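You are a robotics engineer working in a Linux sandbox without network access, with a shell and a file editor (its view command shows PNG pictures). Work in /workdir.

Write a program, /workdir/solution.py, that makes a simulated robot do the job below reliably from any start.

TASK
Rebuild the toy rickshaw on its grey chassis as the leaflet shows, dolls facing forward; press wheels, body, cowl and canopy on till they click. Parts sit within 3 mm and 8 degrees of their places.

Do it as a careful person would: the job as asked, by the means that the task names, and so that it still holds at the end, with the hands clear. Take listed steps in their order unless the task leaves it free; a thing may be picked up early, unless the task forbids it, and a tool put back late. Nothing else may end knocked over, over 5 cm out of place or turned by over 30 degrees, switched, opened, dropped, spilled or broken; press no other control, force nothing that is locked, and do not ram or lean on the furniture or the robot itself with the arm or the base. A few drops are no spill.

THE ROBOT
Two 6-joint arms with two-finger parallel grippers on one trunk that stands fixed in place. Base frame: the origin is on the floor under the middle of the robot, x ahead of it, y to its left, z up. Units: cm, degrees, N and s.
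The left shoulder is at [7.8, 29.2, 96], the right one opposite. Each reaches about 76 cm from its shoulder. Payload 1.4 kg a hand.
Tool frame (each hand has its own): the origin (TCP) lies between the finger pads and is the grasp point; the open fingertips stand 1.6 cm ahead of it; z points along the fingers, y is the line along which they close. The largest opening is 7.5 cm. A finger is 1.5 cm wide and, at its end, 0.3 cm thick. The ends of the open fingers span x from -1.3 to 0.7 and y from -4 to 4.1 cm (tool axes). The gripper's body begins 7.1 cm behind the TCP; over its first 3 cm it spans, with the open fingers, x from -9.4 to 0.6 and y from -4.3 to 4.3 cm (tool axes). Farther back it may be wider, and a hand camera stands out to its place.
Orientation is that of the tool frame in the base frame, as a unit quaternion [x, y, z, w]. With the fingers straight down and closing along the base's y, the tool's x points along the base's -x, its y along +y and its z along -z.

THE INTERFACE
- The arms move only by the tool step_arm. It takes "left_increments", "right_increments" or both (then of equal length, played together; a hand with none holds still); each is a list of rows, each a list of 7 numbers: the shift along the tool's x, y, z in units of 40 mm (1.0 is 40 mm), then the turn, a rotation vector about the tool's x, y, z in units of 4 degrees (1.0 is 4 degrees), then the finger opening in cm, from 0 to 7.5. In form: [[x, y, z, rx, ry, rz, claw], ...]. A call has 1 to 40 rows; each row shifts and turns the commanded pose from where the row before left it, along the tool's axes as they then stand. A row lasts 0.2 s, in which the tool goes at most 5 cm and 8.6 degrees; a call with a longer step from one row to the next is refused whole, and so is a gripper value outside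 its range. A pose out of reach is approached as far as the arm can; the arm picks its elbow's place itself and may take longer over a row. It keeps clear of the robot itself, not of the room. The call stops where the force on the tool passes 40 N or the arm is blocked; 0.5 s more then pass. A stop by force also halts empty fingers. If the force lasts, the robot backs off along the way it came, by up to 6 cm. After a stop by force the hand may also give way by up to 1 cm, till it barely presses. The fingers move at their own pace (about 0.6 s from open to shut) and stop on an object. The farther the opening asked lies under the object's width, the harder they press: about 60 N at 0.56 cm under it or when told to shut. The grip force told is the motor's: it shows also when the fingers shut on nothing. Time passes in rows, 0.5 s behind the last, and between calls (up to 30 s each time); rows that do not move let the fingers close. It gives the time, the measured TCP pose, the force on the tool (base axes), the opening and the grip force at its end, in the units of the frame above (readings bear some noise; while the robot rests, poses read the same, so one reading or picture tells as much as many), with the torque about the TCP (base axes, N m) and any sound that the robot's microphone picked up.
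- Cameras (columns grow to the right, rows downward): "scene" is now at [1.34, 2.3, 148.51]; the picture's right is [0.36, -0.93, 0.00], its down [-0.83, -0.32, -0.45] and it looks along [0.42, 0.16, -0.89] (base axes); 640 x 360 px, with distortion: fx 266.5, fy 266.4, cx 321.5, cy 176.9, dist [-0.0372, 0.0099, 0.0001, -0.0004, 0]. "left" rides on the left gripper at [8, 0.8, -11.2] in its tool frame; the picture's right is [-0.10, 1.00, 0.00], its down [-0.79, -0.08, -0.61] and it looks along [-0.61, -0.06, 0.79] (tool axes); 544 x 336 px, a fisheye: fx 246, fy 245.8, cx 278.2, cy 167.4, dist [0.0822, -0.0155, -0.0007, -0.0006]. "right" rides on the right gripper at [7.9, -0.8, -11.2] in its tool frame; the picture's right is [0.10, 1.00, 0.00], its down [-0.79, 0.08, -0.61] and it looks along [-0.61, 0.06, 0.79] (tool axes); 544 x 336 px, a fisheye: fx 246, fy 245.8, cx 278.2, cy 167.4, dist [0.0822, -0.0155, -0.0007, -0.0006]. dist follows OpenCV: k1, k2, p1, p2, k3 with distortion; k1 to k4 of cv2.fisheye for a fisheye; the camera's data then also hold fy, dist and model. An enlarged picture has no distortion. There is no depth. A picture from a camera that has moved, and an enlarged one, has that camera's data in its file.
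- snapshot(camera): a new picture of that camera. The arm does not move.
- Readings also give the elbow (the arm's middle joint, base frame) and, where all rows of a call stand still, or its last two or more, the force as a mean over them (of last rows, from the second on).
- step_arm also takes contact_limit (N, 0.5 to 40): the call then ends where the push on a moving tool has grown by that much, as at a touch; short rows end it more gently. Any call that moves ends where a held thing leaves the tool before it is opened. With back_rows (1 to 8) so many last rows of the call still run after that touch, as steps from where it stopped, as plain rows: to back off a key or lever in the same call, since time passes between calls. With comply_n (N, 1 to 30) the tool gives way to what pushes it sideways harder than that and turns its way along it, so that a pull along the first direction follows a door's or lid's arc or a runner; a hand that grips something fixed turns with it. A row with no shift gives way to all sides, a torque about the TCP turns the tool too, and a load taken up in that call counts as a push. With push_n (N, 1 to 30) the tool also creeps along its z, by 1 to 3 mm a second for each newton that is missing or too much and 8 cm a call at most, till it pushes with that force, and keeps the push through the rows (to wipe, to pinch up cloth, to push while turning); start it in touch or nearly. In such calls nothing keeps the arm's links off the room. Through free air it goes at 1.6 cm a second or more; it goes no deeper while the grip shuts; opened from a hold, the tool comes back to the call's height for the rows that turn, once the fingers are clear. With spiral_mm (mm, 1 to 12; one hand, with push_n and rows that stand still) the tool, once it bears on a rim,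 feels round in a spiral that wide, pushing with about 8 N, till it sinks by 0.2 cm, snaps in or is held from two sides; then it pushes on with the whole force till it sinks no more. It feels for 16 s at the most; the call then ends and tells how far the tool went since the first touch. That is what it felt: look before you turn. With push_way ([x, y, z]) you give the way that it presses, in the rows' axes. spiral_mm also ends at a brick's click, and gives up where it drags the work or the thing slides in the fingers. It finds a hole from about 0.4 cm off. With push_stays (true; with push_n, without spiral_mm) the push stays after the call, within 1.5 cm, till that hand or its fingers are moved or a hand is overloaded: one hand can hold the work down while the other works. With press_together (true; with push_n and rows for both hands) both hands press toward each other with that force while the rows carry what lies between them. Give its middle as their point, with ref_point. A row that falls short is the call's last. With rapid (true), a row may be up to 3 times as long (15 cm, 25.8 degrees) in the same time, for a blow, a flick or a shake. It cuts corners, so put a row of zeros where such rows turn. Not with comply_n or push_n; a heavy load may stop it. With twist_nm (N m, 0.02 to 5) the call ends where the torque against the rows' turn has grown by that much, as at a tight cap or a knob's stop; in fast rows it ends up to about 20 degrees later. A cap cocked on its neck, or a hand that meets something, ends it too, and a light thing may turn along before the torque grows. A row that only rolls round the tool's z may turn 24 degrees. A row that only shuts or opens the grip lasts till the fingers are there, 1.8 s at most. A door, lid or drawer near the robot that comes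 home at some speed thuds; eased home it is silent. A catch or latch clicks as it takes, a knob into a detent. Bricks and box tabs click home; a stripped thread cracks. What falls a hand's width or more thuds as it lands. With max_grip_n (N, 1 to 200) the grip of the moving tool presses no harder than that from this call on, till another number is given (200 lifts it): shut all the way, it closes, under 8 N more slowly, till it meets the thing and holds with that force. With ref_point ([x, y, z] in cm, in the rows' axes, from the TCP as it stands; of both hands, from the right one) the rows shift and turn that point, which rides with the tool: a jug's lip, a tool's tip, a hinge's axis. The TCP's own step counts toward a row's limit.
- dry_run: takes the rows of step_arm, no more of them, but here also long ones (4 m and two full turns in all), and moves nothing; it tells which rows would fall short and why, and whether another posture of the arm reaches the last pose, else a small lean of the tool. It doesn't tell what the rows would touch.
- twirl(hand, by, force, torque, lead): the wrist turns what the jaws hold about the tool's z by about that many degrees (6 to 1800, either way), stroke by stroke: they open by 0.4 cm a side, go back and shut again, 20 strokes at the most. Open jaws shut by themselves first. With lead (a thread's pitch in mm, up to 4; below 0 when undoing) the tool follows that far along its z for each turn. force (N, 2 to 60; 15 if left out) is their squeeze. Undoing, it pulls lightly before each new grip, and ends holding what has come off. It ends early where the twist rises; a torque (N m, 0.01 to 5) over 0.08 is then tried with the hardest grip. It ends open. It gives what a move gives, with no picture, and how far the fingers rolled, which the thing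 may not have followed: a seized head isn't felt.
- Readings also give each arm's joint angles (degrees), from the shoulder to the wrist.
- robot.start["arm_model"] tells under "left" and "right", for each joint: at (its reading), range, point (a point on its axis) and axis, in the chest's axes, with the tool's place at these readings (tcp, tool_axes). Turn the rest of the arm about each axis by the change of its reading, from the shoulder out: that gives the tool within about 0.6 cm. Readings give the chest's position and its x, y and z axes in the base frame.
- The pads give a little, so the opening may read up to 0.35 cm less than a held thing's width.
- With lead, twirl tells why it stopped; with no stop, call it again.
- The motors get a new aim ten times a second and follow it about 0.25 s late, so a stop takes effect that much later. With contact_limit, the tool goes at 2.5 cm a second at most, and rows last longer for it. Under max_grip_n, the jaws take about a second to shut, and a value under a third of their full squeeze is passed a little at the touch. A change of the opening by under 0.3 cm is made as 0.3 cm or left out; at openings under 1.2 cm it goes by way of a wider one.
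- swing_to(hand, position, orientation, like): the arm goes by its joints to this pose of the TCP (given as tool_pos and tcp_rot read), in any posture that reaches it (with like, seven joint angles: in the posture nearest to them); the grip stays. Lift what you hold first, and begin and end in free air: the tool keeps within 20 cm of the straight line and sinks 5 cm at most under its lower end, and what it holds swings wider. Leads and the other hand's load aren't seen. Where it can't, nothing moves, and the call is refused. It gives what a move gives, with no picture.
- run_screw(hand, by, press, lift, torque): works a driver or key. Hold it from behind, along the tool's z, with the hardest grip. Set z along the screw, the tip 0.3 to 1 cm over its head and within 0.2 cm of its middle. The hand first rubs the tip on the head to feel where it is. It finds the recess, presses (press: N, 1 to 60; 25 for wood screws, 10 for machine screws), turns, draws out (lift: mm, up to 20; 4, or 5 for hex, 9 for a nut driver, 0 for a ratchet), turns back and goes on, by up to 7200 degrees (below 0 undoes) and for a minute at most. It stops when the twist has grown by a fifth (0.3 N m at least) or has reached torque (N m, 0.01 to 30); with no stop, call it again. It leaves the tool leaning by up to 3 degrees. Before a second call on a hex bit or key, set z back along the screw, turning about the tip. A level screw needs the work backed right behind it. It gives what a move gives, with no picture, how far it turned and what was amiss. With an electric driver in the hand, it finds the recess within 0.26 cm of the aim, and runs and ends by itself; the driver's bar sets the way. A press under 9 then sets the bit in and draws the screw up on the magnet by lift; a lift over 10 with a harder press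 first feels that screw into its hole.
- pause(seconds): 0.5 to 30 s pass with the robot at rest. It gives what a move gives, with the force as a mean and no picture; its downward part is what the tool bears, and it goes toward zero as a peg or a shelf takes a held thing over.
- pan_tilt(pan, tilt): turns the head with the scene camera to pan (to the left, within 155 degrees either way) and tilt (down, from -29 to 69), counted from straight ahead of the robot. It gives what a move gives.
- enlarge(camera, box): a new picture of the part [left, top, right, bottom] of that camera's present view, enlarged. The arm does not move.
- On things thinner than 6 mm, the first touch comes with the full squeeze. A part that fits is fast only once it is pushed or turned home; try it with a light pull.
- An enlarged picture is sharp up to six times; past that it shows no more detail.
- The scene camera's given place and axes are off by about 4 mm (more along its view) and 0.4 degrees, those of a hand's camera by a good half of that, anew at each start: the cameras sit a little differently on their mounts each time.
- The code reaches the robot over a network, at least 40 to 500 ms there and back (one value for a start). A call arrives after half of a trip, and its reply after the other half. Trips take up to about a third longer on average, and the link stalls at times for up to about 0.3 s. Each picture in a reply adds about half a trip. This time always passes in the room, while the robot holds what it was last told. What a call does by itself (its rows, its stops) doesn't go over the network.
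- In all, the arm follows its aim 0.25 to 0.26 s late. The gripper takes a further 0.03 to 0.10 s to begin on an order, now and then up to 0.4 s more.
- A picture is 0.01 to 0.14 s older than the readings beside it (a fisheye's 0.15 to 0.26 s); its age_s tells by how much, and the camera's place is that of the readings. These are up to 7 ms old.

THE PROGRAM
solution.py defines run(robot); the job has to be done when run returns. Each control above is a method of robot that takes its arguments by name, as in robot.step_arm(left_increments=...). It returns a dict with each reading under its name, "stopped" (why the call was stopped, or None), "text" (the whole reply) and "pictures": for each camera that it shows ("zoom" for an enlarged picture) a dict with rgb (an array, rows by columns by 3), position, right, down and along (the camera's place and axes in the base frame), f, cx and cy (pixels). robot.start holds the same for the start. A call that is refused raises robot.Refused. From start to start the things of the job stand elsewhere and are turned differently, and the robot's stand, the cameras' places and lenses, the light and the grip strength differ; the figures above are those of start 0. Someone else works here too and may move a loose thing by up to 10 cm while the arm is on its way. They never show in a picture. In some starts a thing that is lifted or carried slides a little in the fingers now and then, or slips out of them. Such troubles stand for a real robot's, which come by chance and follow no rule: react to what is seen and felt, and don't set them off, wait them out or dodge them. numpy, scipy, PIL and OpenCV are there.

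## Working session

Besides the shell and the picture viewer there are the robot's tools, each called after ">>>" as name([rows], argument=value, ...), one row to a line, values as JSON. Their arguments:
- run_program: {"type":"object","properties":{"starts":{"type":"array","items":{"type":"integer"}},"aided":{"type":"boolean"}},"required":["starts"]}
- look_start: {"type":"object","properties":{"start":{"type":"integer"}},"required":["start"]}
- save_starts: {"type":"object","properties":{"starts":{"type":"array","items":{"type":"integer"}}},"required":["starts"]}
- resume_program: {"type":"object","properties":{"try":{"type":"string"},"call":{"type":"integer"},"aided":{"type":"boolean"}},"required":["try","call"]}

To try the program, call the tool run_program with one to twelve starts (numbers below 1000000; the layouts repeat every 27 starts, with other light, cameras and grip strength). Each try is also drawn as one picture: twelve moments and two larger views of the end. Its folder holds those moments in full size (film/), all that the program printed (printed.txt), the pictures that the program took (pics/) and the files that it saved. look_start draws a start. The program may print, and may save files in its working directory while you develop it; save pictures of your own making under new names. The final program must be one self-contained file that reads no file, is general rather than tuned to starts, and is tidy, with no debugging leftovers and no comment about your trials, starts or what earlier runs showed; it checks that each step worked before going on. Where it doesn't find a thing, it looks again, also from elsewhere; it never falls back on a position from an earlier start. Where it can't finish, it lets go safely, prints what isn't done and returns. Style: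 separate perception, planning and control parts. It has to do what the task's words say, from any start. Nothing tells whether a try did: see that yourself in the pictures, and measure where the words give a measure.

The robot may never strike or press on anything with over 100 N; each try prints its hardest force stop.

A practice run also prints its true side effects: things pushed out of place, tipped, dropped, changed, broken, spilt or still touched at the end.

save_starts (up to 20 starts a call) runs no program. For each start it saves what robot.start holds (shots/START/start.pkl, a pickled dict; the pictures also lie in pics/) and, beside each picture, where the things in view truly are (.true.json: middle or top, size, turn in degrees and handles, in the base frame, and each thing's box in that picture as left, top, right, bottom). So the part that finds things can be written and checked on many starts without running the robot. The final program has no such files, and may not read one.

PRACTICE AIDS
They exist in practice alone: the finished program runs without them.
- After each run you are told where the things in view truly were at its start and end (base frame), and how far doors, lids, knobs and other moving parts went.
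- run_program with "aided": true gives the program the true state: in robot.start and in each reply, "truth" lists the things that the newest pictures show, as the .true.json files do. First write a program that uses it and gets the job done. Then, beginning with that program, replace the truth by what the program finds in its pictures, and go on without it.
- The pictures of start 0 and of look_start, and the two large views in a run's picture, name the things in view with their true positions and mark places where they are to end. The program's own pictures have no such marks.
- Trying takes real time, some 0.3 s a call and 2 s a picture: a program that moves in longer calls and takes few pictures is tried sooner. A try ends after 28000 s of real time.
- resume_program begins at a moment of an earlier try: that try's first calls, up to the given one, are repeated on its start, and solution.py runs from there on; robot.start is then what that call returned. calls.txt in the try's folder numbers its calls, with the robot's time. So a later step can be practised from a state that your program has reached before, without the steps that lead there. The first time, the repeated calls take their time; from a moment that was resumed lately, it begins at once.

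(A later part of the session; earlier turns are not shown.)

```bash
cd /workdir; cat src/rig.py; cat src/job.py
```

```text
import numpy as np
from geo import *
from kin import *
from belief import *
from parts import *
from plan import moved


class Trouble(Exception):
    """A step did not go as it should."""


class Thing(Frame):
    """Something with a shape that lies on the table, sits on another thing or is in a hand."""

    def __init__(self, rig, name, shape):
        super().__init__(rig.belief, None, np.eye(4), 0, 0)
        self.rig, self.name, self.shape = rig, name, shape
        self.found, self.failures = False, []
        rig.things.append(self)

    @property
    def middle(self):
        return apply(self.pose, self.shape.middle)

    @property
    def holder(self):
        """The hand that carries it, if any."""
        if isinstance(self.parent, Thing):
            return self.parent.holder
        return next((hand for hand in self.rig.hands if hand.tool is self.parent), None)

    @property
    def members(self):
        """The thing and all that sits on it."""
        return [self, *(m for thing in self.rig.things if thing.parent is self and thing.found for m in thing.members)]

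    @property
    def support(self):
        return apply(self.pose, self.shape.corners)[:, 2].min()

    def upright_frame(self):
        """A frame at its middle with the room's axes, in its own frame."""
        return inv(self.pose) @ pose(self.middle)

    def free_spin(self):
        """The turn of a round thing about its axis that lines its x-z plane up with how it lies or is held."""
        if self.shape.alike or not (self.holder or abs(self.pose[2, 2]) < 0.7):
            return np.eye(4)
        return turn("z", heading(self.local[1]) - 90 if self.holder else heading(self.pose[2]))

    def misses(self, hand, grasps):
        """What it costs that grasps like these have failed before."""
        return sum((4.0 * (who is hand) * ((angle_between(grasps, failed) < 20) & (norm((grasps - failed)[:, :3, 3]) < 1.2))
                    for who, failed in self.failures), np.zeros(len(grasps)))


class Hand:
    """One arm with its gripper and camera. Poses given to it are true poses, as far as the belief knows them."""

    def __init__(self, rig, side):
        self.rig, self.side, start = rig, side, rig.reply
        self.chain, self.lens = Chain(start, side), Picture(start["pictures"][side])
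        self.tool = Wrist(rig.belief, self.chain, *self.reading())
        self.camera = Frame(rig.belief, self.tool, inv(self.tool.read) @ self.lens.pose, 0.25, 0.3)
        self.aim, self.claw, self.gripped = self.tool.read, min(7.5, self.width), 0.0
        self.tool.shape = gripper(round(self.width, 2))

    def reading(self):
        reply = self.rig.reply
        read = pose(reply[self.side + "_tool_pos"], Rotation.from_quat(reply[self.side + "_tcp_rot"]).as_matrix())
        return read, np.array(reply[self.side + "_joint angles"])[JOINTS]

    @property
    def width(self):
        return self.rig.reply[self.side + "_width"]

    @property
    def force(self):
        return np.array(self.rig.reply[self.side + "_contact_force"])

    @property
    def joints(self):
        """The true joint angles."""
        return self.tool.true_joints

    @property
    def load(self):
        return next((thing for thing in self.rig.things if thing.parent is self.tool), None)

    def load_spheres(self):
        if self.load is None:
            return None
        return np.vstack([moved(inv(self.tool.pose) @ member.pose, member.shape.skin) for member in self.load.members])

    def solve(self, goal):
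        """The true joint angles of a pose, and how far the motors are from their ends there."""
        joints = self.chain.inverse(goal)
        return joints, self.chain.leeway(joints - np.degrees(self.tool.errors[:6]))

    def steps(self, poses, cm=4.0, degrees=8.0):
        """Steps that lead through poses by no more than so much each."""
        way = [self.tool.read, *map(self.tool.as_read, poses)]
        marks = np.cumsum([0] + [max(norm((b - a)[:3, 3]) / cm, angle_between(a, b) / degrees, 1e-6)
                                 for a, b in zip(way, way[1:])])
        stops = np.interp(np.linspace(0, marks[-1], int(np.ceil(marks[-1])) + 1), marks, np.arange(len(way)))
        legs = np.minimum(stops.astype(int), len(way) - 2)
        way = [blend(way[leg], way[leg + 1], stop - leg) for leg, stop in zip(legs, stops)]
        return [inv(a) @ b for a, b in zip(way, way[1:])]

    def steps_to_aim(self, aim, cm=1.0):
        """Steps that bring the commanded pose to `aim`, wherever the tool is."""
        count = int(max(norm((aim - self.aim)[:3, 3]) / cm, angle_between(aim, self.aim) / 6)) + 1
        way = [blend(self.aim, aim, s) for s in np.linspace(0, 1, count + 1)]
        return [inv(a) @ b for a, b in zip(way, way[1:])]

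    def move(self, *poses, cm=4.0, degrees=8.0, still=0, **options):
        return self.rig.drive({self: self.steps(poses, cm, degrees)}, still, **options)

    def miss(self, goal):
        return norm((goal - self.tool.pose)[:3, 3]) + angle_between(goal, self.tool.pose) / 40

    def settle(self, goal, within=0.07, tries=3):
        """Creeps up to a pose till the readings say that the tool is there."""
        for _ in range(tries):
            if self.miss(goal) > within:
                self.move(goal, cm=1.5, degrees=4)

    def grip(self, width):
        self.claw = min(width, 7.5)
        self.rig.drive({self: []}, 1)

    def picture(self, point=None, radius=None):
        """The whole view, or an enlarged picture of what lies within `radius` of a point."""
        if point is None:
            return Picture(self.rig.call("snapshot", camera=self.side)["pictures"][self.side])
        local = apply(inv(self.camera.pose), point)
        half = np.clip(1.05 * self.lens.focal[0] * np.arctan(radius / norm(local)), 45, 167)
        middle = np.clip(self.lens.pixels(local), half, self.lens.size - half)
        box = [int(v) for v in (*(middle - half), *(middle + half))]
        return Picture(self.rig.call("enlarge", camera=self.side, box=box)["pictures"]["zoom"])


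class Rig:
    """The robot, and what is believed about it and the things."""

    def __init__(self, robot):
        self.robot, self.reply, self.belief, self.things = robot, robot.start, Belief(), []
        self.hands = [Hand(self, side) for side in ("left", "right")]
        self.table = Frame(self.belief, None, shift(z=USUAL_TABLE_HEIGHT), (0, 0, 1.5), 0)
        self.site, self.clicks = None, 0

    def other(self, hand):
        return self.hands[hand is self.hands[0]]

    @property
    def level(self):
        return self.table.pose[2, 3]

    @property
    def scenery(self):
        return [*(thing for thing in self.things if thing.found), *(hand.tool for hand in self.hands)]

    def call(self, control, **arguments):
        reply = getattr(self.robot, control)(**arguments)
        self.reply = {**self.reply, **reply}
        self.clicks += any(sound in str(reply.get("heard")) for sound in ("snap", "click"))
        for hand in self.hands:
            hand.tool.moved_to(*hand.reading())
            hand.tool.shape = gripper(round(hand.width, 2))
        return reply

    def drive(self, moves, still=0, **options):
        """Plays the steps of one hand or of both together, then some still rows. Tells why it stopped, if it did."""
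        count, stopped = max(map(len, moves.values())) + still, None
        moves = {hand: [*steps, *[np.eye(4)] * (count - len(steps))] for hand, steps in moves.items()}
        for start in range(0, count, 40):
            rows = {hand.side + "_increments": [[*map(float, step[:3, 3] / 4), *map(float, np.degrees(rotvec(step)) / 4),
                                                 float(hand.claw)] for step in steps[start:start + 40]]
                    for hand, steps in moves.items()}
            stopped = self.call("step_arm", **rows, **options)["stopped"]
            for hand, steps in moves.items():
                hand.aim = hand.tool.read if stopped else functools.reduce(np.matmul, steps[start:start + 40], hand.aim)
            self._mind_loads(moves, stopped)
            if stopped:
                break
        return stopped

    def _mind_loads(self, moving, stopped):
        """Notes what has slipped out of a hand."""
        for hand in self.hands:
            thing = hand.load
            left = hand in moving and len(moving) == 1 and "left the tool" in str(stopped)
            if thing and hand.claw == 0 and (left or hand.width < max(hand.gripped - 0.9, hand.gripped / 2)):
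                thing.attach(self.table)
                thing.found = False
                raise Trouble(f"the {thing.name} slipped out of the {hand.side} hand")


USUAL_TABLE_HEIGHT = 74.0
import numpy as np
from geo import *
from steps import *

DECK = 1.2
BODY_AT, COWL_AT, CANOPY_AT = shift(3.5, 0, DECK), shift(12, 0, DECK), shift(6.35, 0, DECK + 2.7)
WHEELS_AT = [shift(x, side * y, 0.65) @ turn("x", -90 * side) for x, y in ((2.9, 2.55), (14.7, 0.4)) for side in (1, -1)]
MOUNTS = [  # a part; what carries it and where; the depths at which it first touches; whether it clicks
    ("body", "chassis", BODY_AT, (0.8,), True),
    ("cowl", "chassis", COWL_AT, (0.8,), True),
    ("seat", "chassis", shift(8.9, 0, DECK), (0.63,), False),
    ("bench", "chassis", BODY_AT @ shift(z=0.97), (2.25, 0.5), False),
    ("handlebar", "chassis", COWL_AT @ shift(-0.7, 0, 2.65), (0.8,), False),
    ("driver", "seat", shift(z=1.98), (0.78,), False),
    ("passenger", "bench", shift(z=1.1), (0.78,), False),
    ("canopy", "chassis", CANOPY_AT, (0.5,), True),
    ("suitcase", "chassis", CANOPY_AT @ shift(-1.9, 0, 5.75), (0.65,), False)]
PARTS = dict(chassis=CHASSIS, body=BODY, cowl=COWL, seat=SEAT, bench=BENCH, handlebar=HANDLEBAR, driver=DOLLS["green"],
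             passenger=DOLLS["pink"], canopy=CANOPY, suitcase=SUITCASE)
NUDGES = [(0, 0), (0, 0), (0.08, 0), (-0.08, 0), (0, 0.08), (0, -0.08)]


class Job:
    """Builds the rickshaw in the leaflet's order."""

    def __init__(self, robot):
        self.rig = rig = Rig(robot)
        self.eyes = Eyes(rig)
        self.worker = Worker(rig, self.eyes)
        self.parts = {name: Thing(rig, name, shape) for name, shape in PARTS.items()}
        self.wheels = [Thing(rig, "wheel", WHEEL) for _ in WHEELS_AT]
        self.chassis = self.parts["chassis"]

    def choose_site(self):
        places, costs = sites(self.rig, self.chassis)
        if not len(places):
            raise Trouble("there is no free place on the table")
        self.rig.site = places[0]
        return places, costs

    def station(self):
        """Stands the vehicle on its wheels where both hands reach it."""
        places, costs = self.choose_site()
        rest = min((rest for rest, _ in self.chassis.shape.rests), key=lambda rest: -rest[2, 2])
        if not self.worker.lay(self.chassis, places @ rest, 2 * (costs - costs[0]), self.rig.level):
            raise Trouble("the chassis can't be stood on its wheels")
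        self.rig.site = pose(self.chassis.middle * [1, 1, 0] + self.rig.level * UP)

    def merge(self, thing, seat):
        """A part that has clicked on is from now on a piece of the chassis."""
        self.chassis.shape = self.chassis.shape.joined(thing.shape, seat.local)
        self.rig.things.remove(thing)

    def mount_wheel(self, local):
        rig, worker, chassis = self.rig, self.worker, self.chassis
        seat = Seat(chassis, local, (0.8,), True)
        loose = [wheel for wheel in self.wheels if wheel in rig.things]
        wheel = min(loose, key=lambda wheel: (not wheel.holder, not wheel.found, norm(wheel.middle - rig.site[:3, 3])))
        presser = rig.other(chassis.holder) if chassis.holder else rig.hands[
            distances_out(rig, np.array([wheel.middle for wheel in loose])).sum(1).argmin()]
        holder = rig.other(presser)
        for _ in range(3):
            worker.fetch(chassis, lambda hand, grasps: holding_costs(grasps, local) + (0 if hand is holder else np.inf))
            worker.fetch(wheel, lambda hand, grasps: pressing_costs(grasps) + (0 if hand is presser else np.inf))
            if chassis.holder:
                break
        else:
            raise Trouble("the chassis and a wheel can't be held at once")
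        options = []
        for spin in turn("z", np.arange(0, 360, 30) - heading(inv(wheel.local)[:3, 1])):
            holding, pressing = inv(local @ spin) @ inv(chassis.local), inv(wheel.local)
            gap = gap_between(hand_spheres(pressing, presser.width + 0.8), hand_spheres(holding, holder.width))
            found = gap > 0.4 and meeting(rig, (holder, holding, holder.width), (presser, shift(z=1) @ pressing, presser.width), 45, 4)
            if found:
                options.append((found[0] + penalty(gap, 1.2, 0.4) + 3 * (local @ spin @ pressing)[0, 1] ** 2, spin, found[1] @ holding))
        if not options:
            wheel.failures.append((presser, inv(wheel.local)))
            worker.unload(presser)
            raise Trouble("the hands can't meet")
        _, spin, holding = min(options, key=lambda option: option[0])
        seat = seat._replace(local=local @ spin)
        worker.go(holder, holding, still=2)
        worker.may_have_slid(chassis)
        worker.check_hold(chassis)
        self.seat_part(wheel, seat)

    def seat_part(self, thing, seat):
        worker, hand = self.worker, thing.holder
        worker.go(hand, seat.pose @ shift(z=seat.depths[0] + 1.6) @ inv(thing.local), still=2, together=True)
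        for nudge in NUDGES:
            home, aims = worker.insert(thing, seat, nudge)
            self.rig.drive({who: who.steps_to_aim(aim) for who, aim in aims.items()})
            if home:
                break
            hand.move(seat.pose @ shift(z=seat.depths[0] + 0.8) @ inv(thing.local), cm=1, still=2)
            seat.carrier.loosen(spread((0.06, 0.06, 0.02), (0.3, 0.3, 0.8), pose(seat.local[:3, 3])))
        else:
            raise Trouble(f"the {thing.name} does not go home")
        worker.release(thing, seat.carrier, hand.aim)
        thing.place(seat.carrier, seat.local, spread(0.12, 3))
        seat.carrier.loosen(spread(0.08, (0.3, 0.3, 1), pose(seat.local[:3, 3])))
        for who in (hand, self.rig.other(hand)):
            self.eyes.measure(who, [*worker.carriers(seat), thing], thing.middle, max(thing.shape.reach + 1.5, 6))
        self.settled(thing, seat)

    def settled(self, thing, seat):
        if seat.clicks:
            self.merge(thing, seat)

    def mount(self, name, carrier, local, depths, clicks):
        rig, worker, thing = self.rig, self.worker, self.parts[name]
        seats = [Seat(self.parts[carrier], local @ turn("z", spin), depths, clicks) for spin in ((0, 180) if thing.shape.alike == 2 else (0,))]
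        hand = worker.fetch(thing, lambda hand, grasps: np.min([mounting_costs(hand, thing, grasps, seat) for seat in seats], 0))
        held = Grasps(inv(thing.local)[None], np.array([hand.width + 0.09]), None)
        seat = min(seats, key=lambda seat: mounting_costs(hand, thing, held, seat)[0])
        tools = seat.pose @ pose(np.outer([0, depths[0] + 1.6], UP)) @ held.pose[0]
        point, watcher = apply(seat.pose, 0.8 * UP), rig.other(hand)
        own = unit(point - apply(tools[0], hand.camera.local[:3, 3]))
        points = apply(seat.pose @ shift(z=0.5), thing.shape.corners[::1 + len(thing.shape.corners) // 16])
        worker.view(watcher, point, lambda sights: 4 * (sights @ own) ** 2 + 6 * hidden(points, sights, [(hand.tool.shape, tools[0])]),
                    keep_off=np.vstack(arm_spheres(hand, tools, hand.solve(tools)[0], hand.width + SPARE, hand.load_spheres())))
        if not self.eyes.measure(watcher, worker.carriers(seat), self.chassis.middle, 10)[0]:
            self.chassis.found = False
            raise Trouble("the chassis is not where it was")
        self.seat_part(thing, seat)


def holding_costs(grasps, wheel_at):
    """How well grasps of the chassis suit the pressing on of a wheel."""
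    tools, costs = grasps.pose, np.full(len(grasps.pose), np.inf)
    fit = np.flatnonzero((np.abs(tools[:, 2, 2]) > 0.8) & (np.abs(tools[:, 1, 1]) > 0.95))
    spheres = hand_spheres(tools[fit], grasps.width[fit])
    gaps = np.min([WHEEL.gap(wheel_at @ shift(z=height), spheres) for height in (0, 1, 2, 3)], 0)
    axle = apply(inv(tools[fit]), wheel_at[:3, 3])
    costs[fit] = penalty(gaps, 0.8, 0.25) + (norm(axle - UP) / 3) ** 2 + 2 * (axle[:, 0] < 0) + 12 * (1 - np.abs(tools[fit, 2, 2]))
    return costs


def pressing_costs(grasps):
    """How well grasps of a wheel suit pressing it on: from the spokes' side, with the fingers short of its back."""
    clear = lowest(hand_spheres(grasps.pose, grasps.width)) > 0.02
    return np.where(clear & (lean(grasps.pose) < 50), (lean(grasps.pose) / 22) ** 2, np.inf)


def mounting_costs(hand, thing, grasps, seat):
    """How well grasps suit bringing a part down on its seat."""
    tools = seat.pose @ grasps.pose
    costs = reach_cost(hand, tools, shift(z=seat.depths[0] + 1.6) @ tools, tools @ shift(z=-3.5))
    costs = np.where(lean(tools) < 80, costs + (lean(tools) / (25 if seat.clicks else 45)) ** 2, np.inf)
    return Room(hand, [thing], alone=True).crowding(costs, tools, grasps.width + 0.8)
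```

```bash
cd /workdir; cat src/plan.py
```

```text
import functools
from collections import namedtuple
import numpy as np
from scipy.spatial import cKDTree
from scipy.spatial.distance import cdist
from geo import *
from parts import *


def _hand_spheres():
    """Spheres (x, y, z, radius) in the tool frame that stand for the shut hand, and how each moves as it opens."""
    sections, rows = np.array(FINGER_SECTIONS)[::-1], []
    for z in (1.48, 1.25, 0.95, 0.6, 0.2, -0.25, -0.8, -1.4, -2.1, -2.9, -3.8, -4.8, -5.9):
        xf, a, b, xb, c, d = (np.interp(z, sections[:, 0], column) for column in sections.T[1:])
        for s in np.linspace(0, 1, 4 if z > 0.9 else 6):
            inner, outer = a + s * (c - a), b + s * (d - b)
            radius = (outer - inner) / 2
            x = xf - 0.7 * radius + s * (xb - xf + 1.4 * radius)
            rows += [(x, side * (inner + radius), z, radius - 0.03 * min(z, 0), side / 2) for side in (-1, 1)]
    rows += [(x, y, -7.9, 1.9, 0) for x in np.linspace(-8.2, -0.5, 4) for y in np.linspace(-4.2, 4.2, 5)]
    rows += [(x, 0, -12.2, 1.5, 0) for x in (0, 2, 4, 6)]
    rows = np.array([*rows, (8.75, 0, -12.2, 3.0, 0), (-4.4, 0, -12.5, 4.0, 0), (-4.4, 0, -17, 5.0, 0)])
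    return rows[:, :4], np.outer(rows[:, 4], (0, 1, 0, 0))


HAND, OPENING = _hand_spheres()


def moved(t, spheres):
    points = apply(t, spheres[..., :3])
    return np.concatenate([points, np.broadcast_to(spheres[..., 3:], (*points.shape[:-1], 1))], -1)


def hand_spheres(tools, width):
    return moved(tools, HAND + np.multiply.outer(width, OPENING))


def arm_spheres(hand, tools, joints, width, load=None):
    """Spheres in the room for an arm with its hand and the spheres that ride in it."""
    axes = hand.chain.forward(joints)[1]
    links = np.stack([axes[..., a, :] + s * (axes[..., a + 1, :] - axes[..., a, :])
                      for a in (1, 2) for s in (0.25, 0.5, 0.75, 1)], -2)
    links = np.concatenate([links, np.full_like(links[..., :1], 5.5)], -1)
    return np.concatenate([hand_spheres(tools, width), links, *([] if load is None else [moved(tools, load)])], -2)


def lowest(spheres):
    return (spheres[..., 2] - spheres[..., 3]).min(-1)


def gap_between(spheres, others):
    """The gap between each of some sets of spheres and one other set."""
    flat = spheres.reshape(-1, 4)
    gaps = np.full(len(flat), 9.0)
    low, high = others[:, :3].min(0) - 13, others[:, :3].max(0) + 13
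    near = np.all((flat[:, :3] > low) & (flat[:, :3] < high), 1)
    gaps[near] = (cdist(flat[near, :3], others[:, :3]) - others[:, 3]).min(1) - flat[near, 3]
    return gaps.reshape(spheres.shape[:-1]).min(-1)


def penalty(room, ample, least):
    """The cost of having so much room: none if it is ample, endless under the least."""
    return np.where(room < least, np.inf, 4 * np.clip((ample - room) / (ample - least), 0, 1) ** 2)


def reach_cost(hand, tools, *others):
    """How awkward it is for a hand to reach tool poses, and with each the poses that go with it."""
    return penalty(np.min([hand.solve(t)[1] for t in (tools, *others)], 0), 20, 3)


class Room:
    """What a hand has to keep clear of, as things stand now; with `alone`, the other arm is thought away."""

    def __init__(self, hand, ignore=(), alone=False):
        rig, mate = hand.rig, hand.rig.other(hand)
        self.hand, self.level = hand, rig.level
        self.placed = [(thing.shape, thing.pose) for thing in rig.things if thing.found and thing not in ignore
                       and thing.holder is not hand and not (alone and thing.holder)]
        self.mate = None if alone else arm_spheres(mate, mate.tool.pose, mate.joints, mate.width)
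        self.load = hand.load_spheres()

    def gaps(self, tools, width, load=None, table=True):
        """The least clearance of the arm at each pose, up to 2 cm."""
        spheres = arm_spheres(self.hand, tools, self.hand.solve(tools)[0], width, load)
        flat = spheres[..., :3].reshape(-1, 3)
        low, high = flat.min(0), flat.max(0)
        gaps = [shape.gap(t, spheres) for shape, t in self.placed
                if norm(apply(t, shape.middle) - np.clip(apply(t, shape.middle), low, high)) < shape.reach + 7]
        gaps.append(np.minimum(lowest(spheres) - self.level + (0 if table else 0.7), 2))
        return np.min(gaps if self.mate is None else [*gaps, gap_between(spheres, self.mate)], 0)

    def crowding(self, costs, tools, widths):
        """Adds to the finite costs of grasping at tool poses what the nearness of things costs."""
        costs, open_ = costs.copy(), np.flatnonzero(np.isfinite(costs))
        if len(open_):
            costs[open_] += penalty(self.gaps(tools[open_], widths[open_], table=False), 0.7, 0.02)
        return costs

    def route(self, goal, width, margin=1.5):
        """Poses that lead clear of everything to `goal`, or None."""
        hand = self.hand
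        start, (end, leeway) = hand.joints, hand.solve(goal)
        if leeway < 0:
            return None
        ends = hand.chain.pose(np.array([start, end]))
        tight = self.gaps(ends, width, self.load)
        for vias in self._detours(start, end):
            corners = [start, *vias, end]
            poses = hand.chain.pose(np.vstack([np.linspace(a, b, 2 + int(np.abs(b - a) @ [1, 1, 0.8, 0.5, 0.4, 0.3] / 3))[1:]
                                               for a, b in zip(corners, corners[1:])]))
            needs = np.minimum(margin, np.min(tight - 0.1 + 0.2 * cdist(poses[:, :3, 3], ends[:, :3, 3]), 1))
            if all(np.all(self.gaps(poses[part], width, self.load) >= needs[part]) for part in (slice(0, None, 6), slice(None))):
                return [*poses[:-1], goal]
        return None

    def raised(self, joints, height):
        """Joint angles with the tool higher up, and nearer to the shoulder where it has to be."""
        t = self.hand.chain.pose(joints)
        inward = unit((self.hand.chain.base - t[:3, 3]) * [1, 1, 0])
        found, leeway = self.hand.solve(pose(np.outer([0, 2, 5, 9, 14], inward) + height * UP) @ t)
        return found[np.argmax(leeway > 1)] if leeway.max() > 1 else joints

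    def _detours(self, start, end):
        yield []
        for height in (3, 7, 14):
            first, last = self.raised(start, height), self.raised(end, height)
            yield from ([first], [last], [first, last])
        random = np.random.default_rng(0)
        for _ in range(40):
            first, last = self.raised(start, random.uniform(2, 14)), self.raised(end, random.uniform(2, 14))
            middle = first + (last - first) * random.uniform(0, 1, 6) + random.normal(0, 1, 6) * [12, 0, 0, 0, 10, 20]
            middle = self.raised(middle + [0, -random.uniform(0, 30), 0, 0, 0, 0], random.uniform(0, 8))
            if self.hand.chain.leeway(middle) > 2:
                yield [first, middle, last]


Grasps = namedtuple("Grasps", "pose width cost")  # tool poses in a thing's frame, with what belongs to each
SPARE = 1.0  # by how much the fingers open wider than what they take


@functools.lru_cache(maxsize=32)
def grasps_of(shape):
    """Every way to close the fingers on a shape's pinches without touching it elsewhere."""
    poses, widths, costs = [], [], []
    for middle, axis, width, cost in shape.pinches:
        for sign in (1, -1):
            closing = sign * direction(axis)
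            first = pose(middle, frame_along(-UP if abs(closing[2]) < 0.5 else (1, 0, 0), closing))
            for depth, shallowness in ((0.45, 1.0), (0.9, 0.3), (1.35, 0.0)):
                poses += list(first @ turn("y", np.arange(0, 360, 15)) @ shift(0.3 * depth - 0.15, 0, depth - 1.52))
                widths += [width] * 24
                costs += [cost + shallowness] * 24
    poses, widths, costs = np.array(poses), np.array(widths), np.array(costs)
    free = shape.gap(np.eye(4), hand_spheres(poses, widths + 0.4)) > 0.05
    return Grasps(poses[free], widths[free], costs[free])


def lean(tools):
    """By how many degrees tools point away from straight down."""
    return angle_to(tools[..., :3, 2], -UP)


def visit_costs(hand, grasps, places, support):
    """For each place and grasp, how awkward it is to have the hand there. The places differ only in where they are
    and how they are turned; at the first one the thing lies on the height `support`."""
    clear = np.flatnonzero(lowest(hand_spheres(places[0] @ grasps.pose, grasps.width + SPARE)) > support + 0.04)
    costs, tools = np.full((len(places), len(grasps.pose)), np.inf), places[:, None] @ grasps.pose[clear]
    costs[:, clear] = reach_cost(hand, tools, tools @ shift(z=-3), shift(z=2.5) @ tools) + (lean(tools) / 40) ** 2
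    return costs


def placements(rest, spots):
    return (pose(spots)[:, None] @ turn("z", np.arange(0, 360, 20)) @ rest).reshape(-1, 4, 4)


Step = namedtuple("Step", "kind hand grasp width place")


class Ways:
    """Finds the cheapest chain of takes, puts and handovers that ends in a grasp fit for a purpose.
    `purpose(hand, grasps)` gives each grasp's cost for it. A state is a hand together with a grasp."""

    PUT, PASS = 6.0, 16.0

    def __init__(self, rig, thing, purpose, hands):
        self.rig, self.thing, self.hands = rig, thing, hands
        self.spin, self.holder = thing.free_spin(), thing.holder
        poses, widths, costs = grasps_of(thing.shape)
        poses = self.spin @ poses
        if self.holder:
            poses, widths, costs = np.r_[poses, [inv(thing.local)]], np.r_[widths, self.holder.width + 0.09], np.r_[costs, np.inf]
        self.grasps, self.count = Grasps(poses, widths, costs), len(poses)
        self.grip_costs = np.concatenate([costs + thing.misses(hand, poses) for hand in hands])
        self.end_costs = np.concatenate([purpose(hand, self.grasps) for hand in hands])
        self.rooms = [Room(hand, thing.members, alone=True) for hand in hands]
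        self.places, self.place_costs, self.visits = np.zeros((0, 4, 4)), np.zeros(0), np.zeros((0, len(self.grip_costs)))
        self.passes, self.checked = None, set()
        if self.holder:
            self.start = np.full(len(self.grip_costs), np.inf)
            self.start[(hands.index(self.holder) + 1) * self.count - 1] = 0
        else:
            self.start = self._crowded(thing.pose, self._visits(thing.pose[None], thing.support)[0]) + self.grip_costs

    def next_step(self):
        """What to do now; None if there is no way."""
        for widen, good_enough in ((None, self.PUT + 3), (self._add_places, self.PASS + 12), (self._add_passes, np.inf)):
            if widen:
                widen()
            cost, states, vias = self._cheapest()
            while cost < good_enough and not self._confirm(states, vias):
                cost, states, vias = self._cheapest()
            if cost < good_enough:
                self.cost, self.plan = cost, (states, vias)
                if not self.holder or not vias:
                    return self._step("keep" if self.holder else "take", states[0])
                if vias[0] >= 0:
                    return self._step("put", states[0], self.places[vias[0]])
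                return self._step("pass", states[1], self._meeting(*states[:2]))
        return None

    def _step(self, kind, state, place=None):
        hand, grasp = divmod(state, self.count)
        return Step(kind, self.hands[hand], self.grasps.pose[grasp], self.grasps.width[grasp], place)

    def _visits(self, places, support):
        return np.hstack([visit_costs(hand, self.grasps, places, support) for hand in self.hands])

    def _crowded(self, place, costs):
        return np.concatenate([room.crowding(part, place @ self.grasps.pose, self.grasps.width + SPARE)
                               for room, part in zip(self.rooms, costs.reshape(len(self.hands), -1))])

    def _add_places(self):
        spots = free_spots(self.rig, self.thing)
        for rest, steadiness in self.thing.shape.rests:
            if steadiness >= 8 and len(spots):
                places = placements(rest @ inv(self.spin), spots)
                self.places = np.r_[self.places, places]
                self.place_costs = np.r_[self.place_costs, np.full(len(places), self.PUT + penalty(steadiness, 25, 8))]
                self.visits = np.r_[self.visits, self._visits(places, spots[0, 2])]

    def _add_passes(self):
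        if len(self.hands) == 2:
            along = self.grasps.pose[:, :3, 2]
            self.passes = np.where(along @ along.T < 0.3, self.PASS, np.inf).astype(np.float32)

    def _cheapest(self):
        """The cost, the states, and between them the places (-1 for a handover) of the best way, as far as known."""
        costs, trail, best, everyone = self.start, [], (np.inf, [], []), np.arange(len(self.start))
        for _ in range(4):
            states, vias = [int(np.argmin(costs + self.end_costs))], []
            if (costs + self.end_costs)[states[0]] < best[0]:
                cost = (costs + self.end_costs)[states[0]]
                for before, via in trail[::-1]:
                    states, vias = [int(before[states[0]]), *states], [int(via[states[0]]), *vias]
                best = cost, states, vias
            if not len(self.places) or costs.min() + self.PUT >= best[0]:
                break
            putting = self.visits + costs
            taking = self.visits + (putting.min(1) + self.place_costs)[:, None]
            via = taking.argmin(0)
            before, reached = putting.argmin(1)[via], taking[via, everyone]
            for giver in range(0 if self.passes is None else 2):
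                giving = np.flatnonzero(np.isfinite(costs[giver * self.count:][:self.count]))
                if len(giving):
                    passing = self.passes[giving] + costs[giver * self.count + giving, None]
                    better = np.flatnonzero(passing.min(0) < reached[(1 - giver) * self.count:][:self.count])
                    takers = (1 - giver) * self.count + better
                    reached[takers], via[takers] = passing.min(0)[better], -1
                    before[takers] = giver * self.count + giving[passing.argmin(0)[better]]
            costs = reached + self.grip_costs
            trail.append((before, via))
        return best

    def _confirm(self, states, vias):
        """Looks closer at the first leg that was only thought to be free; tells whether all of them were known."""
        for giver, taker, via in zip(states, states[1:], vias):
            first, second = giver % self.count, taker % self.count
            if via >= 0 and via not in self.checked:
                self.checked.add(via)
                self.visits[via] = self._crowded(self.places[via], self.visits[via])
                return False
            for grasp in (first, second) if via < 0 else ():
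                if (grasp,) not in self.checked:
                    self.checked.add((grasp,))
                    open_ = np.flatnonzero(np.isfinite(self.passes[grasp]))
                    poses, widths, _ = self.grasps
                    gaps = gripper(round(widths[grasp] + 0.4, 1)).gap(poses[grasp], hand_spheres(poses[open_], widths[open_] + 0.5))
                    self.passes[grasp, open_] = self.passes[open_, grasp] = self.PASS + 2 * penalty(gaps, 0.9, 0.15)
                    return False
            if via < 0 and self._meeting(giver, taker) is None:
                self.passes[first, second] = np.inf
                return False
        return True

    def _meeting(self, *states):
        middle = pose(self.thing.shape.middle)
        sides = [(step.hand, inv(middle) @ step.grasp, step.width + SPARE) for step in (self._step(None, s) for s in states)]
        found = meeting(self.rig, *sides, 180, self.thing.shape.reach)
        return None if found is None else found[1] @ inv(middle)


def meeting(rig, first, second, slant, reach):
    """A place over the table where two hands can work on one thing, and its cost. Each side is a hand, its tool's
    pose in the frame that is sought, and its opening. That frame's z slants by so many degrees at most."""
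    random, count = np.random.default_rng(0), 12000
    turns = turn("z", random.uniform(0, 360, count))
    turns = turns @ turn("x", np.degrees(np.arccos(random.uniform(np.cos(np.radians(slant)), 1, count))))
    turns = turns @ turn("z", random.uniform(0, 360, count))
    offsets = random.uniform((-4, -10, 3), (12, 10, 24), (count, 3))
    frames = pose(rig.site[:3, 3] + offsets) @ turns
    costs = offsets[:, 2] / 4 + norm(offsets[:, :2]) / 8 + 2 * (angle_to(frames[:, :3, 2], UP) / slant) ** 2
    for hand, tool, _ in (first, second):
        frames, costs = frames[np.isfinite(costs)], costs[np.isfinite(costs)]
        costs = costs + 2 * penalty(np.min([hand.solve(frames @ tool @ shift(z=z))[1] for z in (0, -4)], 0), 25, 7)
    order = np.argsort(costs)[:min(120, np.isfinite(costs).sum())]
    ball = np.array([[0, 0, 0, reach]])
    for batch in (order[start:start + 15] for start in range(0, len(order), 15)):
        gaps = [Room(hand, alone=True).gaps(frames[batch] @ tool, width, moved(inv(tool), ball)) for hand, tool, width in (first, second)]
        for index in batch[np.min(gaps, 0) > 1.8]:
            arms = [arm_spheres(hand, frames[index] @ tool, hand.solve(frames[index] @ tool)[0], width)
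                    for hand, tool, width in (first, second)]
            if min(gap_between(a[a[:, 3] > 1.4], b) for a, b in (arms, arms[::-1])) > 0.8:
                return costs[index], frames[index]
    return None


SIGHTS = np.array([turn("z", azimuth) @ turn("y", 90 + dip) for dip in (12, 24, 36, 50, 65, 85)
                   for azimuth in range(0, 360, 15 if dip < 60 else 40)])


def viewpoints(hand, point, wish, distances, room):
    """Free poses of the tool from which its camera sees a point past the fingers, the best first.
    `wish(directions)` tells what each direction of sight costs; the later distances cost more."""
    sights, axes = SIGHTS[:, :3, 2], (SIGHTS @ (turn("z", np.arange(0, 360, 24)) @ turn("y", 21))[:, None])[..., :3, :3]
    tools = pose(point - np.multiply.outer(distances, sights)[:, None] - axes @ hand.camera.local[:3, 3], axes)
    joints, leeway = hand.solve(tools)
    costs = wish(sights) + penalty(leeway, 15, 3) + np.abs(joints - hand.joints) @ [1, 1, 0.7, 0.5, 0.5, 0.3] / 80
    costs, tools = (costs + 1.2 * np.arange(len(distances))[:, None, None]).ravel(), tools.reshape(-1, 4, 4)
    order = np.argsort(costs)[:min(1500, np.isfinite(costs).sum())]
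    for batch in (order[start:start + 40] for start in range(0, len(order), 40)):
        yield from tools[batch[room.gaps(tools[batch], hand.width, room.load) > 1.7]]


def hidden(points, sights, placed):
    """For each direction of sight, the share of some points that shapes at their poses would hide."""
    lines = points[:, None] - np.multiply.outer(np.arange(1.0, 14, 0.7), sights).transpose(1, 0, 2)[:, None]
    lines = np.concatenate([lines, np.full_like(lines[..., :1], 0.2)], -1)
    return np.mean(np.min([shape.gap(t, lines, 0.1) for shape, t in placed], 0) < 0, 1)


def free_room(rig, ignore):
    """Points of the table's known top, how far each is from the nearest thing, and whether it lies on a tray."""
    points, room = rig.ground
    points = np.column_stack([points, np.full(len(points), rig.level)])
    on_tray = np.zeros(len(points), bool)
    for thing in rig.things:
        if thing.found and not thing.holder and thing not in ignore:
            if thing.shape.reach < 15:
                gaps = cdist(points[:, :2], apply(thing.pose, thing.shape.skin[:, :3])[:, :2]).min(1)
            else:
                beyond = np.abs(apply(inv(thing.pose), points)[:, :2]) - thing.shape.high[:2]
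                gaps = norm(np.maximum(beyond, 0))
                if thing.shape is TRAY:
                    on_tray |= gaps == 0
                    gaps = np.maximum(gaps, -beyond.max(1) - 0.4)
            room = np.minimum(room, gaps)
    return points + np.outer(on_tray, TRAY_FLOOR * UP), room, on_tray


def distances_out(rig, points):
    """How far points lie from each arm's base, along the table."""
    return np.array([norm((points - hand.chain.base)[..., :2]) for hand in rig.hands])


def free_spots(rig, thing):
    """Where a thing can be put down for a new grasp: a spot for both hands and one for each."""
    points, room, _ = free_room(rig, thing.members)
    crowding = 2 * penalty(room - norm((thing.shape.high - thing.shape.middle)[:2]), 6, 1.5)
    stretch = np.maximum(np.abs(distances_out(rig, points) - 40) - 4, 0) / 2
    near = norm(points - rig.site[:3, 3]) / 25
    costs = crowding + near + [*stretch, stretch.max(0)]
    return points[np.unique(costs.argmin(1)[np.isfinite(costs.min(1))])]


def sites(rig, chassis):
    """Level poses on the bare table for the middle of the vehicle, and their costs, the best first."""
    points, room, on_tray = free_room(rig, chassis.members)
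    room, tree = np.where(on_tray, 0, room), cKDTree(points[:, :2])
    places = (pose(points[room > 4])[:, None] @ turn("z", np.arange(0, 360, 15))).reshape(-1, 4, 4)
    off, nearest = tree.query(apply(places, [(x, 0, 0) for x in (-6, 0, 6)])[..., :2])
    costs = 1.5 * penalty((room[nearest] - off).min(1), 8, 4.5)
    distances = distances_out(rig, places[:, :3, 3])
    costs += np.maximum(distances - 44, 0).sum(0) / 2 + np.maximum(34 - distances, 0).sum(0) / 2
    bases = np.array([hand.chain.base for hand in rig.hands])[distances.argmax(0)]
    costs += (wrap(heading(places[:, :3, 0]) - heading(places[:, :3, 3] - bases), 180) / 30) ** 2
    order = np.argsort(costs)[:min(60, np.isfinite(costs).sum())]
    return places[order], costs[order]
```

```bash
cd /workdir; cat src/steps.py; cat exp/fake.py
```

```text
from collections import namedtuple
import numpy as np
from geo import *
from rig import *
from plan import *
from eyes import *


class Seat(namedtuple("Seat", "carrier local depths clicks")):
    """A part's place on another thing. It goes in along its own -z and first touches at the given depths before home."""

    @property
    def pose(self):
        return self.carrier.pose @ self.local


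class Worker:
    """What the hands can do with a thing."""

    def __init__(self, rig, eyes):
        self.rig, self.eyes = rig, eyes

    def go(self, hand, goal, still=0, together=False):
        """Moves a hand through the room. Unless they work together, the other one makes way if it has to."""
        width, room, mate = max(hand.width, hand.claw), Room(hand), self.rig.other(hand)
        arrived = arm_spheres(hand, goal, hand.solve(goal)[0], width, room.load)
        hindered = min(gap_between(arrived, room.mate), 9 if mate.load is None else mate.load.shape.gap(mate.load.pose, arrived, 9)) < 3
        route = room.route(goal, width) if together or not hindered else None
        if route is None and not together:
            self.make_way(mate, arrived)
            route = Room(hand).route(goal, width)
        if route is None:
            raise Trouble(f"the {hand.side} hand has no free way")
        if hand.move(*route, cm=3 if hand.load else 4, still=still):
            raise Trouble(f"the {hand.side} hand was stopped on its way")

    def make_way(self, hand, spheres):
        outward = np.sign(hand.chain.base[1]) * hand.chain.signs[0]
        room = Room(hand)
        goals = [hand.chain.pose(room.raised(hand.joints + [outward * swing, 0, 0, 0, 0, 0], height))
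                 for swing in (15, 30, 45) for height in (1, 6, 14)]
        for goal in [*(goals if hand.load else []), self.parking(hand), *goals]:
            own = arm_spheres(hand, goal, hand.solve(goal)[0], hand.width, room.load)
            if gap_between(own, spheres) > 4 and room.gaps(goal, hand.width, room.load) > 1.5:
                route = room.route(goal, hand.width)
                if route:
                    hand.move(*route)
                    return

    def parking(self, hand):
        x, y, _ = hand.chain.base
        return shift(x + 20, y + 5 * np.sign(y), self.rig.level + 24) @ turn("y", 180)

    def view(self, hand, point, wish, distances=(18, 22, 27), keep_off=None):
        """Brings a hand's camera to where it sees a point, clear also of some spheres; tells whether it could."""
        room, later = Room(hand), Room(hand)
        if keep_off is not None:
            later.mate = np.vstack([later.mate, keep_off])
        for goal, _ in zip(viewpoints(hand, point, wish, distances, later), range(6)):
            route = room.route(goal, max(hand.width, hand.claw))
            if route:
                return not hand.move(*route, still=2)
        return False

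    def back_off(self, hand, distance=3.5):
        hand.move(hand.tool.pose @ shift(z=-distance), cm=1.5, still=1)

    def hover(self, thing, step):
        """The grasp, drawn back till the fingers are well clear of the thing."""
        backs = step.grasp @ pose(np.outer(-np.arange(3, 8.0), UP))
        clear = thing.shape.gap(np.eye(4), hand_spheres(backs, step.hand.claw)) > 1.2
        return backs[np.argmax(clear) if clear.any() else -1]

    def neighbours(self, thing, within):
        return [other for other in self.rig.things if other.found and other is not thing and not other.holder
                and other.shape.reach < 10 and norm(other.middle - thing.middle) < within]

    def take(self, thing, step):
        hand = step.hand
        thing.failures.append((hand, step.grasp))
        hand.claw = min(7.5, step.width + 2.4)
        self.go(hand, thing.pose @ self.hover(thing, step), still=2)
        radius = max(thing.shape.reach + 1.5, 5)
        if not self.eyes.measure(hand, [thing, *self.neighbours(thing, radius + 1)], radius=radius)[0]:
            thing.failures.pop()
            thing.found = False
            raise Trouble(f"the {thing.name} is not where it was")
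        goal = thing.pose @ step.grasp
        if hand.solve(goal)[1] < 1 or Room(hand, thing.members).gaps(goal, step.width + SPARE, table=False) < -0.05:
            return
        self.close_in(thing, step)
        thing.attach(hand.tool)
        thing.loosen(spread((0.08, 0.12, 0.05), 2, step.grasp))
        self.know_pinch(thing, step)
        thing.failures.pop()
        hand.move(shift(z=2.5) @ hand.tool.pose, cm=1.2, still=1)
        self.check_hold(thing)

    def close_in(self, thing, step):
        """From hovering to a grip that has the width of the pinch."""
        hand = step.hand
        hand.claw = min(7.5, step.width + SPARE)
        hand.move(thing.pose @ step.grasp @ shift(z=-2), cm=2, still=2, contact_limit=10)
        self.eyes.measure(hand, [thing])
        goal, free = thing.pose @ step.grasp, hand.force
        stopped = hand.move(goal, cm=1, contact_limit=8)
        if not stopped and norm(hand.force - free) < 4:
            hand.settle(goal, 0.09, 2)
        if hand.miss(goal) < 0.3:
            hand.grip(0)
            hand.gripped = hand.width
            if abs(hand.width + 0.09 - step.width) < 0.22:
                return
            hand.grip(step.width + SPARE + 0.3)
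        self.back_off(hand, 4.5)
        thing.loosen(spread(0.4, 6, pose(thing.shape.middle)))
        raise Trouble(f"the {thing.name} was not gripped as planned")

    def know_pinch(self, thing, step):
        """The pads have centred the thing between them and turned it square."""
        now = inv(thing.local)
        miss = pose_twist(inv(step.grasp) @ now)
        square = step.grasp @ twist_pose(miss * [1, 0, 1, 0, 1, 0])
        self.rig.belief.tell(step.hand.tool, thing, np.eye(4), (1, 0.04, 1), (1.0, 20, 1.5 if thing.shape.alike else 20), square)

    def check_hold(self, thing):
        if not self.eyes.measure(thing.holder, [thing])[0]:
            thing.loosen(spread((0.3, 0.05, 0.3), (1, 8, 1), inv(thing.local)))

    def put(self, thing, step):
        hand = step.hand
        self.go(hand, shift(z=2.5) @ step.place @ inv(thing.local), still=2)
        self.may_have_slid(thing)
        self.check_hold(thing)
        goal = step.place @ inv(thing.local)
        hand.move(shift(z=0.4) @ goal, cm=1.5, contact_limit=8)
        free = hand.force
        for _ in range(6):
            aim = hand.aim
            self.rig.drive({hand: hand.steps_to_aim(shift(z=-0.15) @ aim)})
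            if (hand.force - free)[2] > 2:
                break
        self.release(thing, self.rig.table, aim)
        thing.loosen(spread((0.1, 0.1, 0.03), 2, thing.upright_frame()))
        if not self.eyes.measure(hand, [thing])[0]:
            thing.found = False

    def may_have_slid(self, thing):
        thing.loosen(spread((0.06, 0.01, 0.06), (0.2, 1.5, 0.2), inv(thing.local)))

    def release(self, thing, onto, aim):
        hand = thing.holder
        self.rig.drive({hand: hand.steps_to_aim(aim)})
        thing.attach(onto)
        hand.grip(hand.width + 0.09 + 0.8)
        self.back_off(hand)

    def hand_over(self, thing, step):
        giver, taker = thing.holder, step.hand
        self.go(giver, step.place @ inv(thing.local), still=1)
        self.may_have_slid(thing)
        self.check_hold(thing)
        taker.claw = min(7.5, step.width + 2.0)
        thing.failures.append((taker, step.grasp))
        self.go(taker, thing.pose @ self.hover(thing, step), still=2, together=True)
        for hand in (taker, giver):
            self.eyes.measure(hand, [thing, self.rig.other(hand).tool], radius=thing.shape.reach + 3)
        self.close_in(thing, step)
        thing.failures.pop()
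        thing.attach(taker.tool)
        giver.grip(giver.width + 0.09 + 0.7)
        self.back_off(giver, 4.5)
        thing.loosen(spread(0.1, 2.5, step.grasp))
        self.check_hold(thing)

    def bring(self, thing, purpose):
        """Gets a thing into a hand, held as a purpose needs it."""
        for _ in range(10):
            if not thing.found:
                raise Trouble(f"the {thing.name} is not where it was put")
            hands = [hand for hand in self.rig.hands if hand.load in (None, thing)]
            step = Ways(self.rig, thing, purpose, hands).next_step()
            if step is None:
                break
            if step.kind == "keep":
                return step.hand
            {"take": self.take, "put": self.put, "pass": self.hand_over}[step.kind](thing, step)
        return None

    def lay(self, thing, places, place_costs, support):
        """Puts a thing down at the best of some places; tells whether there was a way."""
        def costs(hand, grasps):
            return visit_costs(hand, grasps, places, support) + place_costs[:, None]

        hand = self.bring(thing, lambda hand, grasps: costs(hand, grasps).min(0))
        if hand:
            grasp, width = inv(thing.local), hand.width + 0.09
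            held = costs(hand, Grasps(grasp[None], np.array([width]), None))[:, 0]
            held = Room(hand, alone=True).crowding(held, places @ grasp, np.full(len(places), width + SPARE))
            if np.isfinite(held.min()):
                self.put(thing, Step("put", hand, grasp, width, places[held.argmin()]))
                return True
        return False

    def unload(self, hand):
        """Frees a hand by putting what it holds down, in whichever steady way it can."""
        thing = hand.load
        spots = free_spots(self.rig, thing)
        for rest, steadiness in thing.shape.rests if len(spots) else ():
            places = placements(rest @ inv(thing.free_spin()), spots)
            held = Grasps(inv(thing.local)[None], np.array([hand.width]), None)
            if np.isfinite(visit_costs(hand, held, places, spots[0, 2]).min()):
                if self.lay(thing, places, norm(places[:, :3, 3] - self.rig.site[:3, 3]) / 5, spots[0, 2]):
                    return
        raise Trouble(f"the {thing.name} can't be put down")

    def fetch(self, thing, purpose):
        """Like `bring`, but a hand that holds something else puts that down if there is no other way."""
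        hand = self.bring(thing, purpose)
        busy = [hand for hand in self.rig.hands if hand.load not in (None, thing)]
        if hand is None and busy:
            self.unload(busy[0])
            hand = self.bring(thing, purpose)
        if hand is None:
            thing.found = bool(thing.holder)
            raise Trouble(f"no grasp of the {thing.name} will do")
        return hand

    def insert(self, thing, seat, nudge=(0, 0)):
        """From hovering over its seat, lines a thing up by both cameras and pushes it home."""
        hand, rig = thing.holder, self.rig

        def goal(height):
            return seat.pose @ shift(*nudge, height) @ inv(thing.local)

        def look(hands):
            point = apply(seat.pose, thing.shape.middle * [1, 1, 0.5] + 0.5 * UP)
            for who in hands:
                self.eyes.measure(who, [thing, *self.carriers(seat)], point, max(thing.shape.reach + 1.5, 5))

        self.may_have_slid(thing)
        look([hand, rig.other(hand)])
        for depth in seat.depths:
            hand.move(goal(depth + 0.35), cm=1, still=2, contact_limit=8)
            look([hand, rig.other(hand)])
            hand.settle(goal(depth + 0.15), 0.05, 4)
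        return self.push_home(thing, seat)

    @staticmethod
    def carriers(seat):
        carrier = seat.carrier
        return [carrier.parent, carrier] if isinstance(carrier.parent, Thing) else [carrier]

    def push_home(self, thing, seat):
        """Pushes along the seat's axis in small steps. A hand that holds the carrier keeps it in its place."""
        hand, holder, rig = thing.holder, seat.carrier.holder, self.rig
        axis, free, clicks = seat.pose[:3, 2], hand.force, rig.clicks
        hands = [hand, holder] if holder else [hand]
        slack = {who: inv(who.tool.read) @ who.aim for who in hands}
        anchor, home = holder and holder.tool.pose, False
        for _ in range(40):
            moves = {hand: hand.steps_to_aim(pose(-0.2 * axis) @ hand.aim)}
            if holder:
                moves[holder] = holder.steps([anchor], 1.5, 4)
            stopped = rig.drive(moves)
            push, height = (hand.force - free) @ axis, (inv(seat.pose) @ thing.pose)[2, 3]
            deep = height < 0.5 * seat.depths[-1]
            home = rig.clicks > clicks if seat.clicks else deep and push > 3
            if home or stopped or push > (33 if deep else 7):
                break
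        return home, {who: who.tool.read @ slack[who] for who in hands}
"""kinematic stand-in for the robot: rows are followed exactly, no pictures"""
import sys,pickle,json,time
sys.path.insert(0,'/workdir/src'); sys.path.insert(0,'/workdir/exp')
from job import *
from scipy.spatial import Delaunay
np.set_printoptions(precision=2,suppress=True,linewidth=200)
NAMES={'rickshaw chassis':'chassis','rear bench':'bench','passenger doll':'passenger','driver seat':'seat','driver doll':'driver','handlebar':'handlebar','toy suitcase':'suitcase',
 'rickshaw wheel':'wheel','rear body':'body','front cowl':'cowl','rickshaw canopy':'canopy','white parts tray':'white','cream parts tray':'cream'}
def true_pose(t,shape):
    T=shift(*t['centre'])@turn('z',t['yaw'])
    if t['tilt']>60: T=T@turn('y',90)
    return T@shift(*-shape.middle)
def layout(s):
    T={}
    for c in ('left','right','scene'):
        for t in json.load(open(f'/workdir/shots/{s}/pics/000_{c}.true.json'))['things']: T[(t['name'],tuple(t['centre']))]=t
    T=list(T.values()); names=[t['name'] for t in T]; Z=list(layout(0)) if s else T
    def rel(a,b):
        A,B=[[t for t in Z if t['name']==n][0] for n in (a,b)]; mine=[t for t in T if t['name']==b][0]
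        c=apply(shift(*mine['centre'])@turn('z',mine['yaw']-B['yaw']),np.array(A['centre'])-B['centre']); T.append(dict(A,centre=c,yaw=A['yaw']+mine['yaw']-B['yaw']))
    if 'cream parts tray' not in names: rel('cream parts tray','rear body')
    if 'white parts tray' not in names: rel('white parts tray','front cowl')
    if 'handlebar' not in names: rel('handlebar','front cowl')
    return T
def inform(job,truth,cm=(.15,.15,.05),deg=(.3,.3,2),strip=10):
    rig=job.rig; wheels=list(job.wheels); trays=[]
    for t in truth:
        n=NAMES.get(t['name'])
        if n is None: continue
        th=wheels.pop() if n=='wheel' else job.parts[n] if n in job.parts else Thing(rig,n,TRAY)
        if th.shape is TRAY: trays.append(th)
        th.place(rig.table,inv(rig.table.pose)@true_pose(t,th.shape),spread(cm,deg)); th.found=True
        if n=='white':
            L=Thing(rig,'leaflet',LEAFLET); L.place(rig.table,shift(z=-th.local[2,3])@th.local@shift(0,23.5,0)@turn('z',90),spread(0,0)); L.found=True
    rig.belief.tell(None,rig.table,shift(0,0,74),.02,1)
    g=np.stack(np.meshgrid(np.arange(15,80,1.5),np.arange(-50,75,1.5)),-1).reshape(-1,2)
    c=np.vstack([apply(t.pose,[(a*20,b,0) for a in(-1,1) for b in(-11-strip,15)])[:,:2] for t in trays]); E=ConvexHull(c).equations
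    room=-(g@E[:,:2].T+E[:,2]).max(1); rig.ground=g[room>0],room[room>0]
class Fake:
    def __init__(s,n):
        s.start=pickle.load(open(f'/workdir/shots/{n}/start.pkl','rb')); s.r=dict(s.start); s.ch={k:Chain(s.start,k) for k in('left','right')}; s.clock=0; s.n=0; s.pics=0
        s.T={k:s.ch[k].pose(np.array(s.r[k+'_joint angles'])[JOINTS]) for k in s.ch}; s.want=0; s.push=0
    def step_arm(s,**a):
        s.n+=1; s.r['heard']=None
        for k in s.ch:
            rows=a.get(k+'_increments')
            if rows:
                for r in rows:
                    assert norm(np.array(r[:3]))*4<5 and norm(np.array(r[3:6]))*4<8.6 and 0<=r[6]<=7.5
                    s.T[k]=s.T[k]@pose(np.array(r[:3])*4,rot(np.radians(r[3:6])*4))
                    l=s.ch[k].leeway(s.ch[k].inverse(s.T[k]))
                    if l<-1: print('  !! leeway',k,round(l,1),s.ch[k].inverse(s.T[k]))
                h=[h for h in s.rig.hands if h.side==k][0]
                s.r[k+'_width']=r[6] if r[6]>0 else s.r[k+'_width'] if h.load else s.want-.09
                dt=.2*len(rows)+.6
            q=np.zeros(7); q[JOINTS]=s.ch[k].inverse(s.T[k])
            s.r.update({k+'_tool_pos':s.T[k][:3,3],k+'_tcp_rot':Rotation.from_matrix(s.T[k][:3,:3]).as_quat(),k+'_joint angles':q,k+'_contact_force':[0,0,0]})
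        s.clock+=dt; s.r['stopped']=None; return s.r
def fake_job(n,verbose=True,truth=None):
    robot=Fake(n); job=Job(robot); robot.rig=job.rig; inform(job,truth or layout(n)); W=job.worker; job.log=[]
    def measure(hand,things,*a,**k): robot.pics+=1; return [True]*len(things)
    job.eyes.measure=measure
    ci=W.close_in
    def close_in(thing,step): robot.want=step.width; ci(thing,step)
    W.close_in=close_in
    def push_home(thing,seat):
        h=thing.holder; h.move(seat.pose@inv(thing.local)); return True,{h:h.aim}
    W.push_home=push_home
    for k in('take','put','hand_over'):
        def f(thing,step,k=k,g=getattr(W,k)):
            job.log.append(f'{k[0]}{step.hand.side[0].upper()}:{thing.name}')
            if verbose: print('  ',k,thing.name,step.hand.side,'w',step.width,'at',apply(step.grasp,(0,0,1)),'z',step.grasp[:3,2],'x',step.grasp[:3,0],'' if step.place is None else step.place[:3,3])
            return g(thing,step)
        setattr(W,k,f)
    return robot,job
if __name__=='__main__':
    for n in map(int,sys.argv[2:]):
        t0=time.time(); robot,job=fake_job(n,sys.argv[1]=='v'); job.choose_site(); err=''
        try:
            for w in WHEELS_AT: job.mount_wheel(w)
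            job.station()
            for m in MOUNTS: job.mount(*m)
        except Trouble as e: err='TROUBLE '+str(e)
        print(n,job.rig.site[:2,3],round(heading(job.chassis.pose[:3,0])),f'cpu {time.time()-t0:.0f} sim {robot.clock:.0f} calls {robot.n} pics {robot.pics}',' '.join(job.log),err)
```

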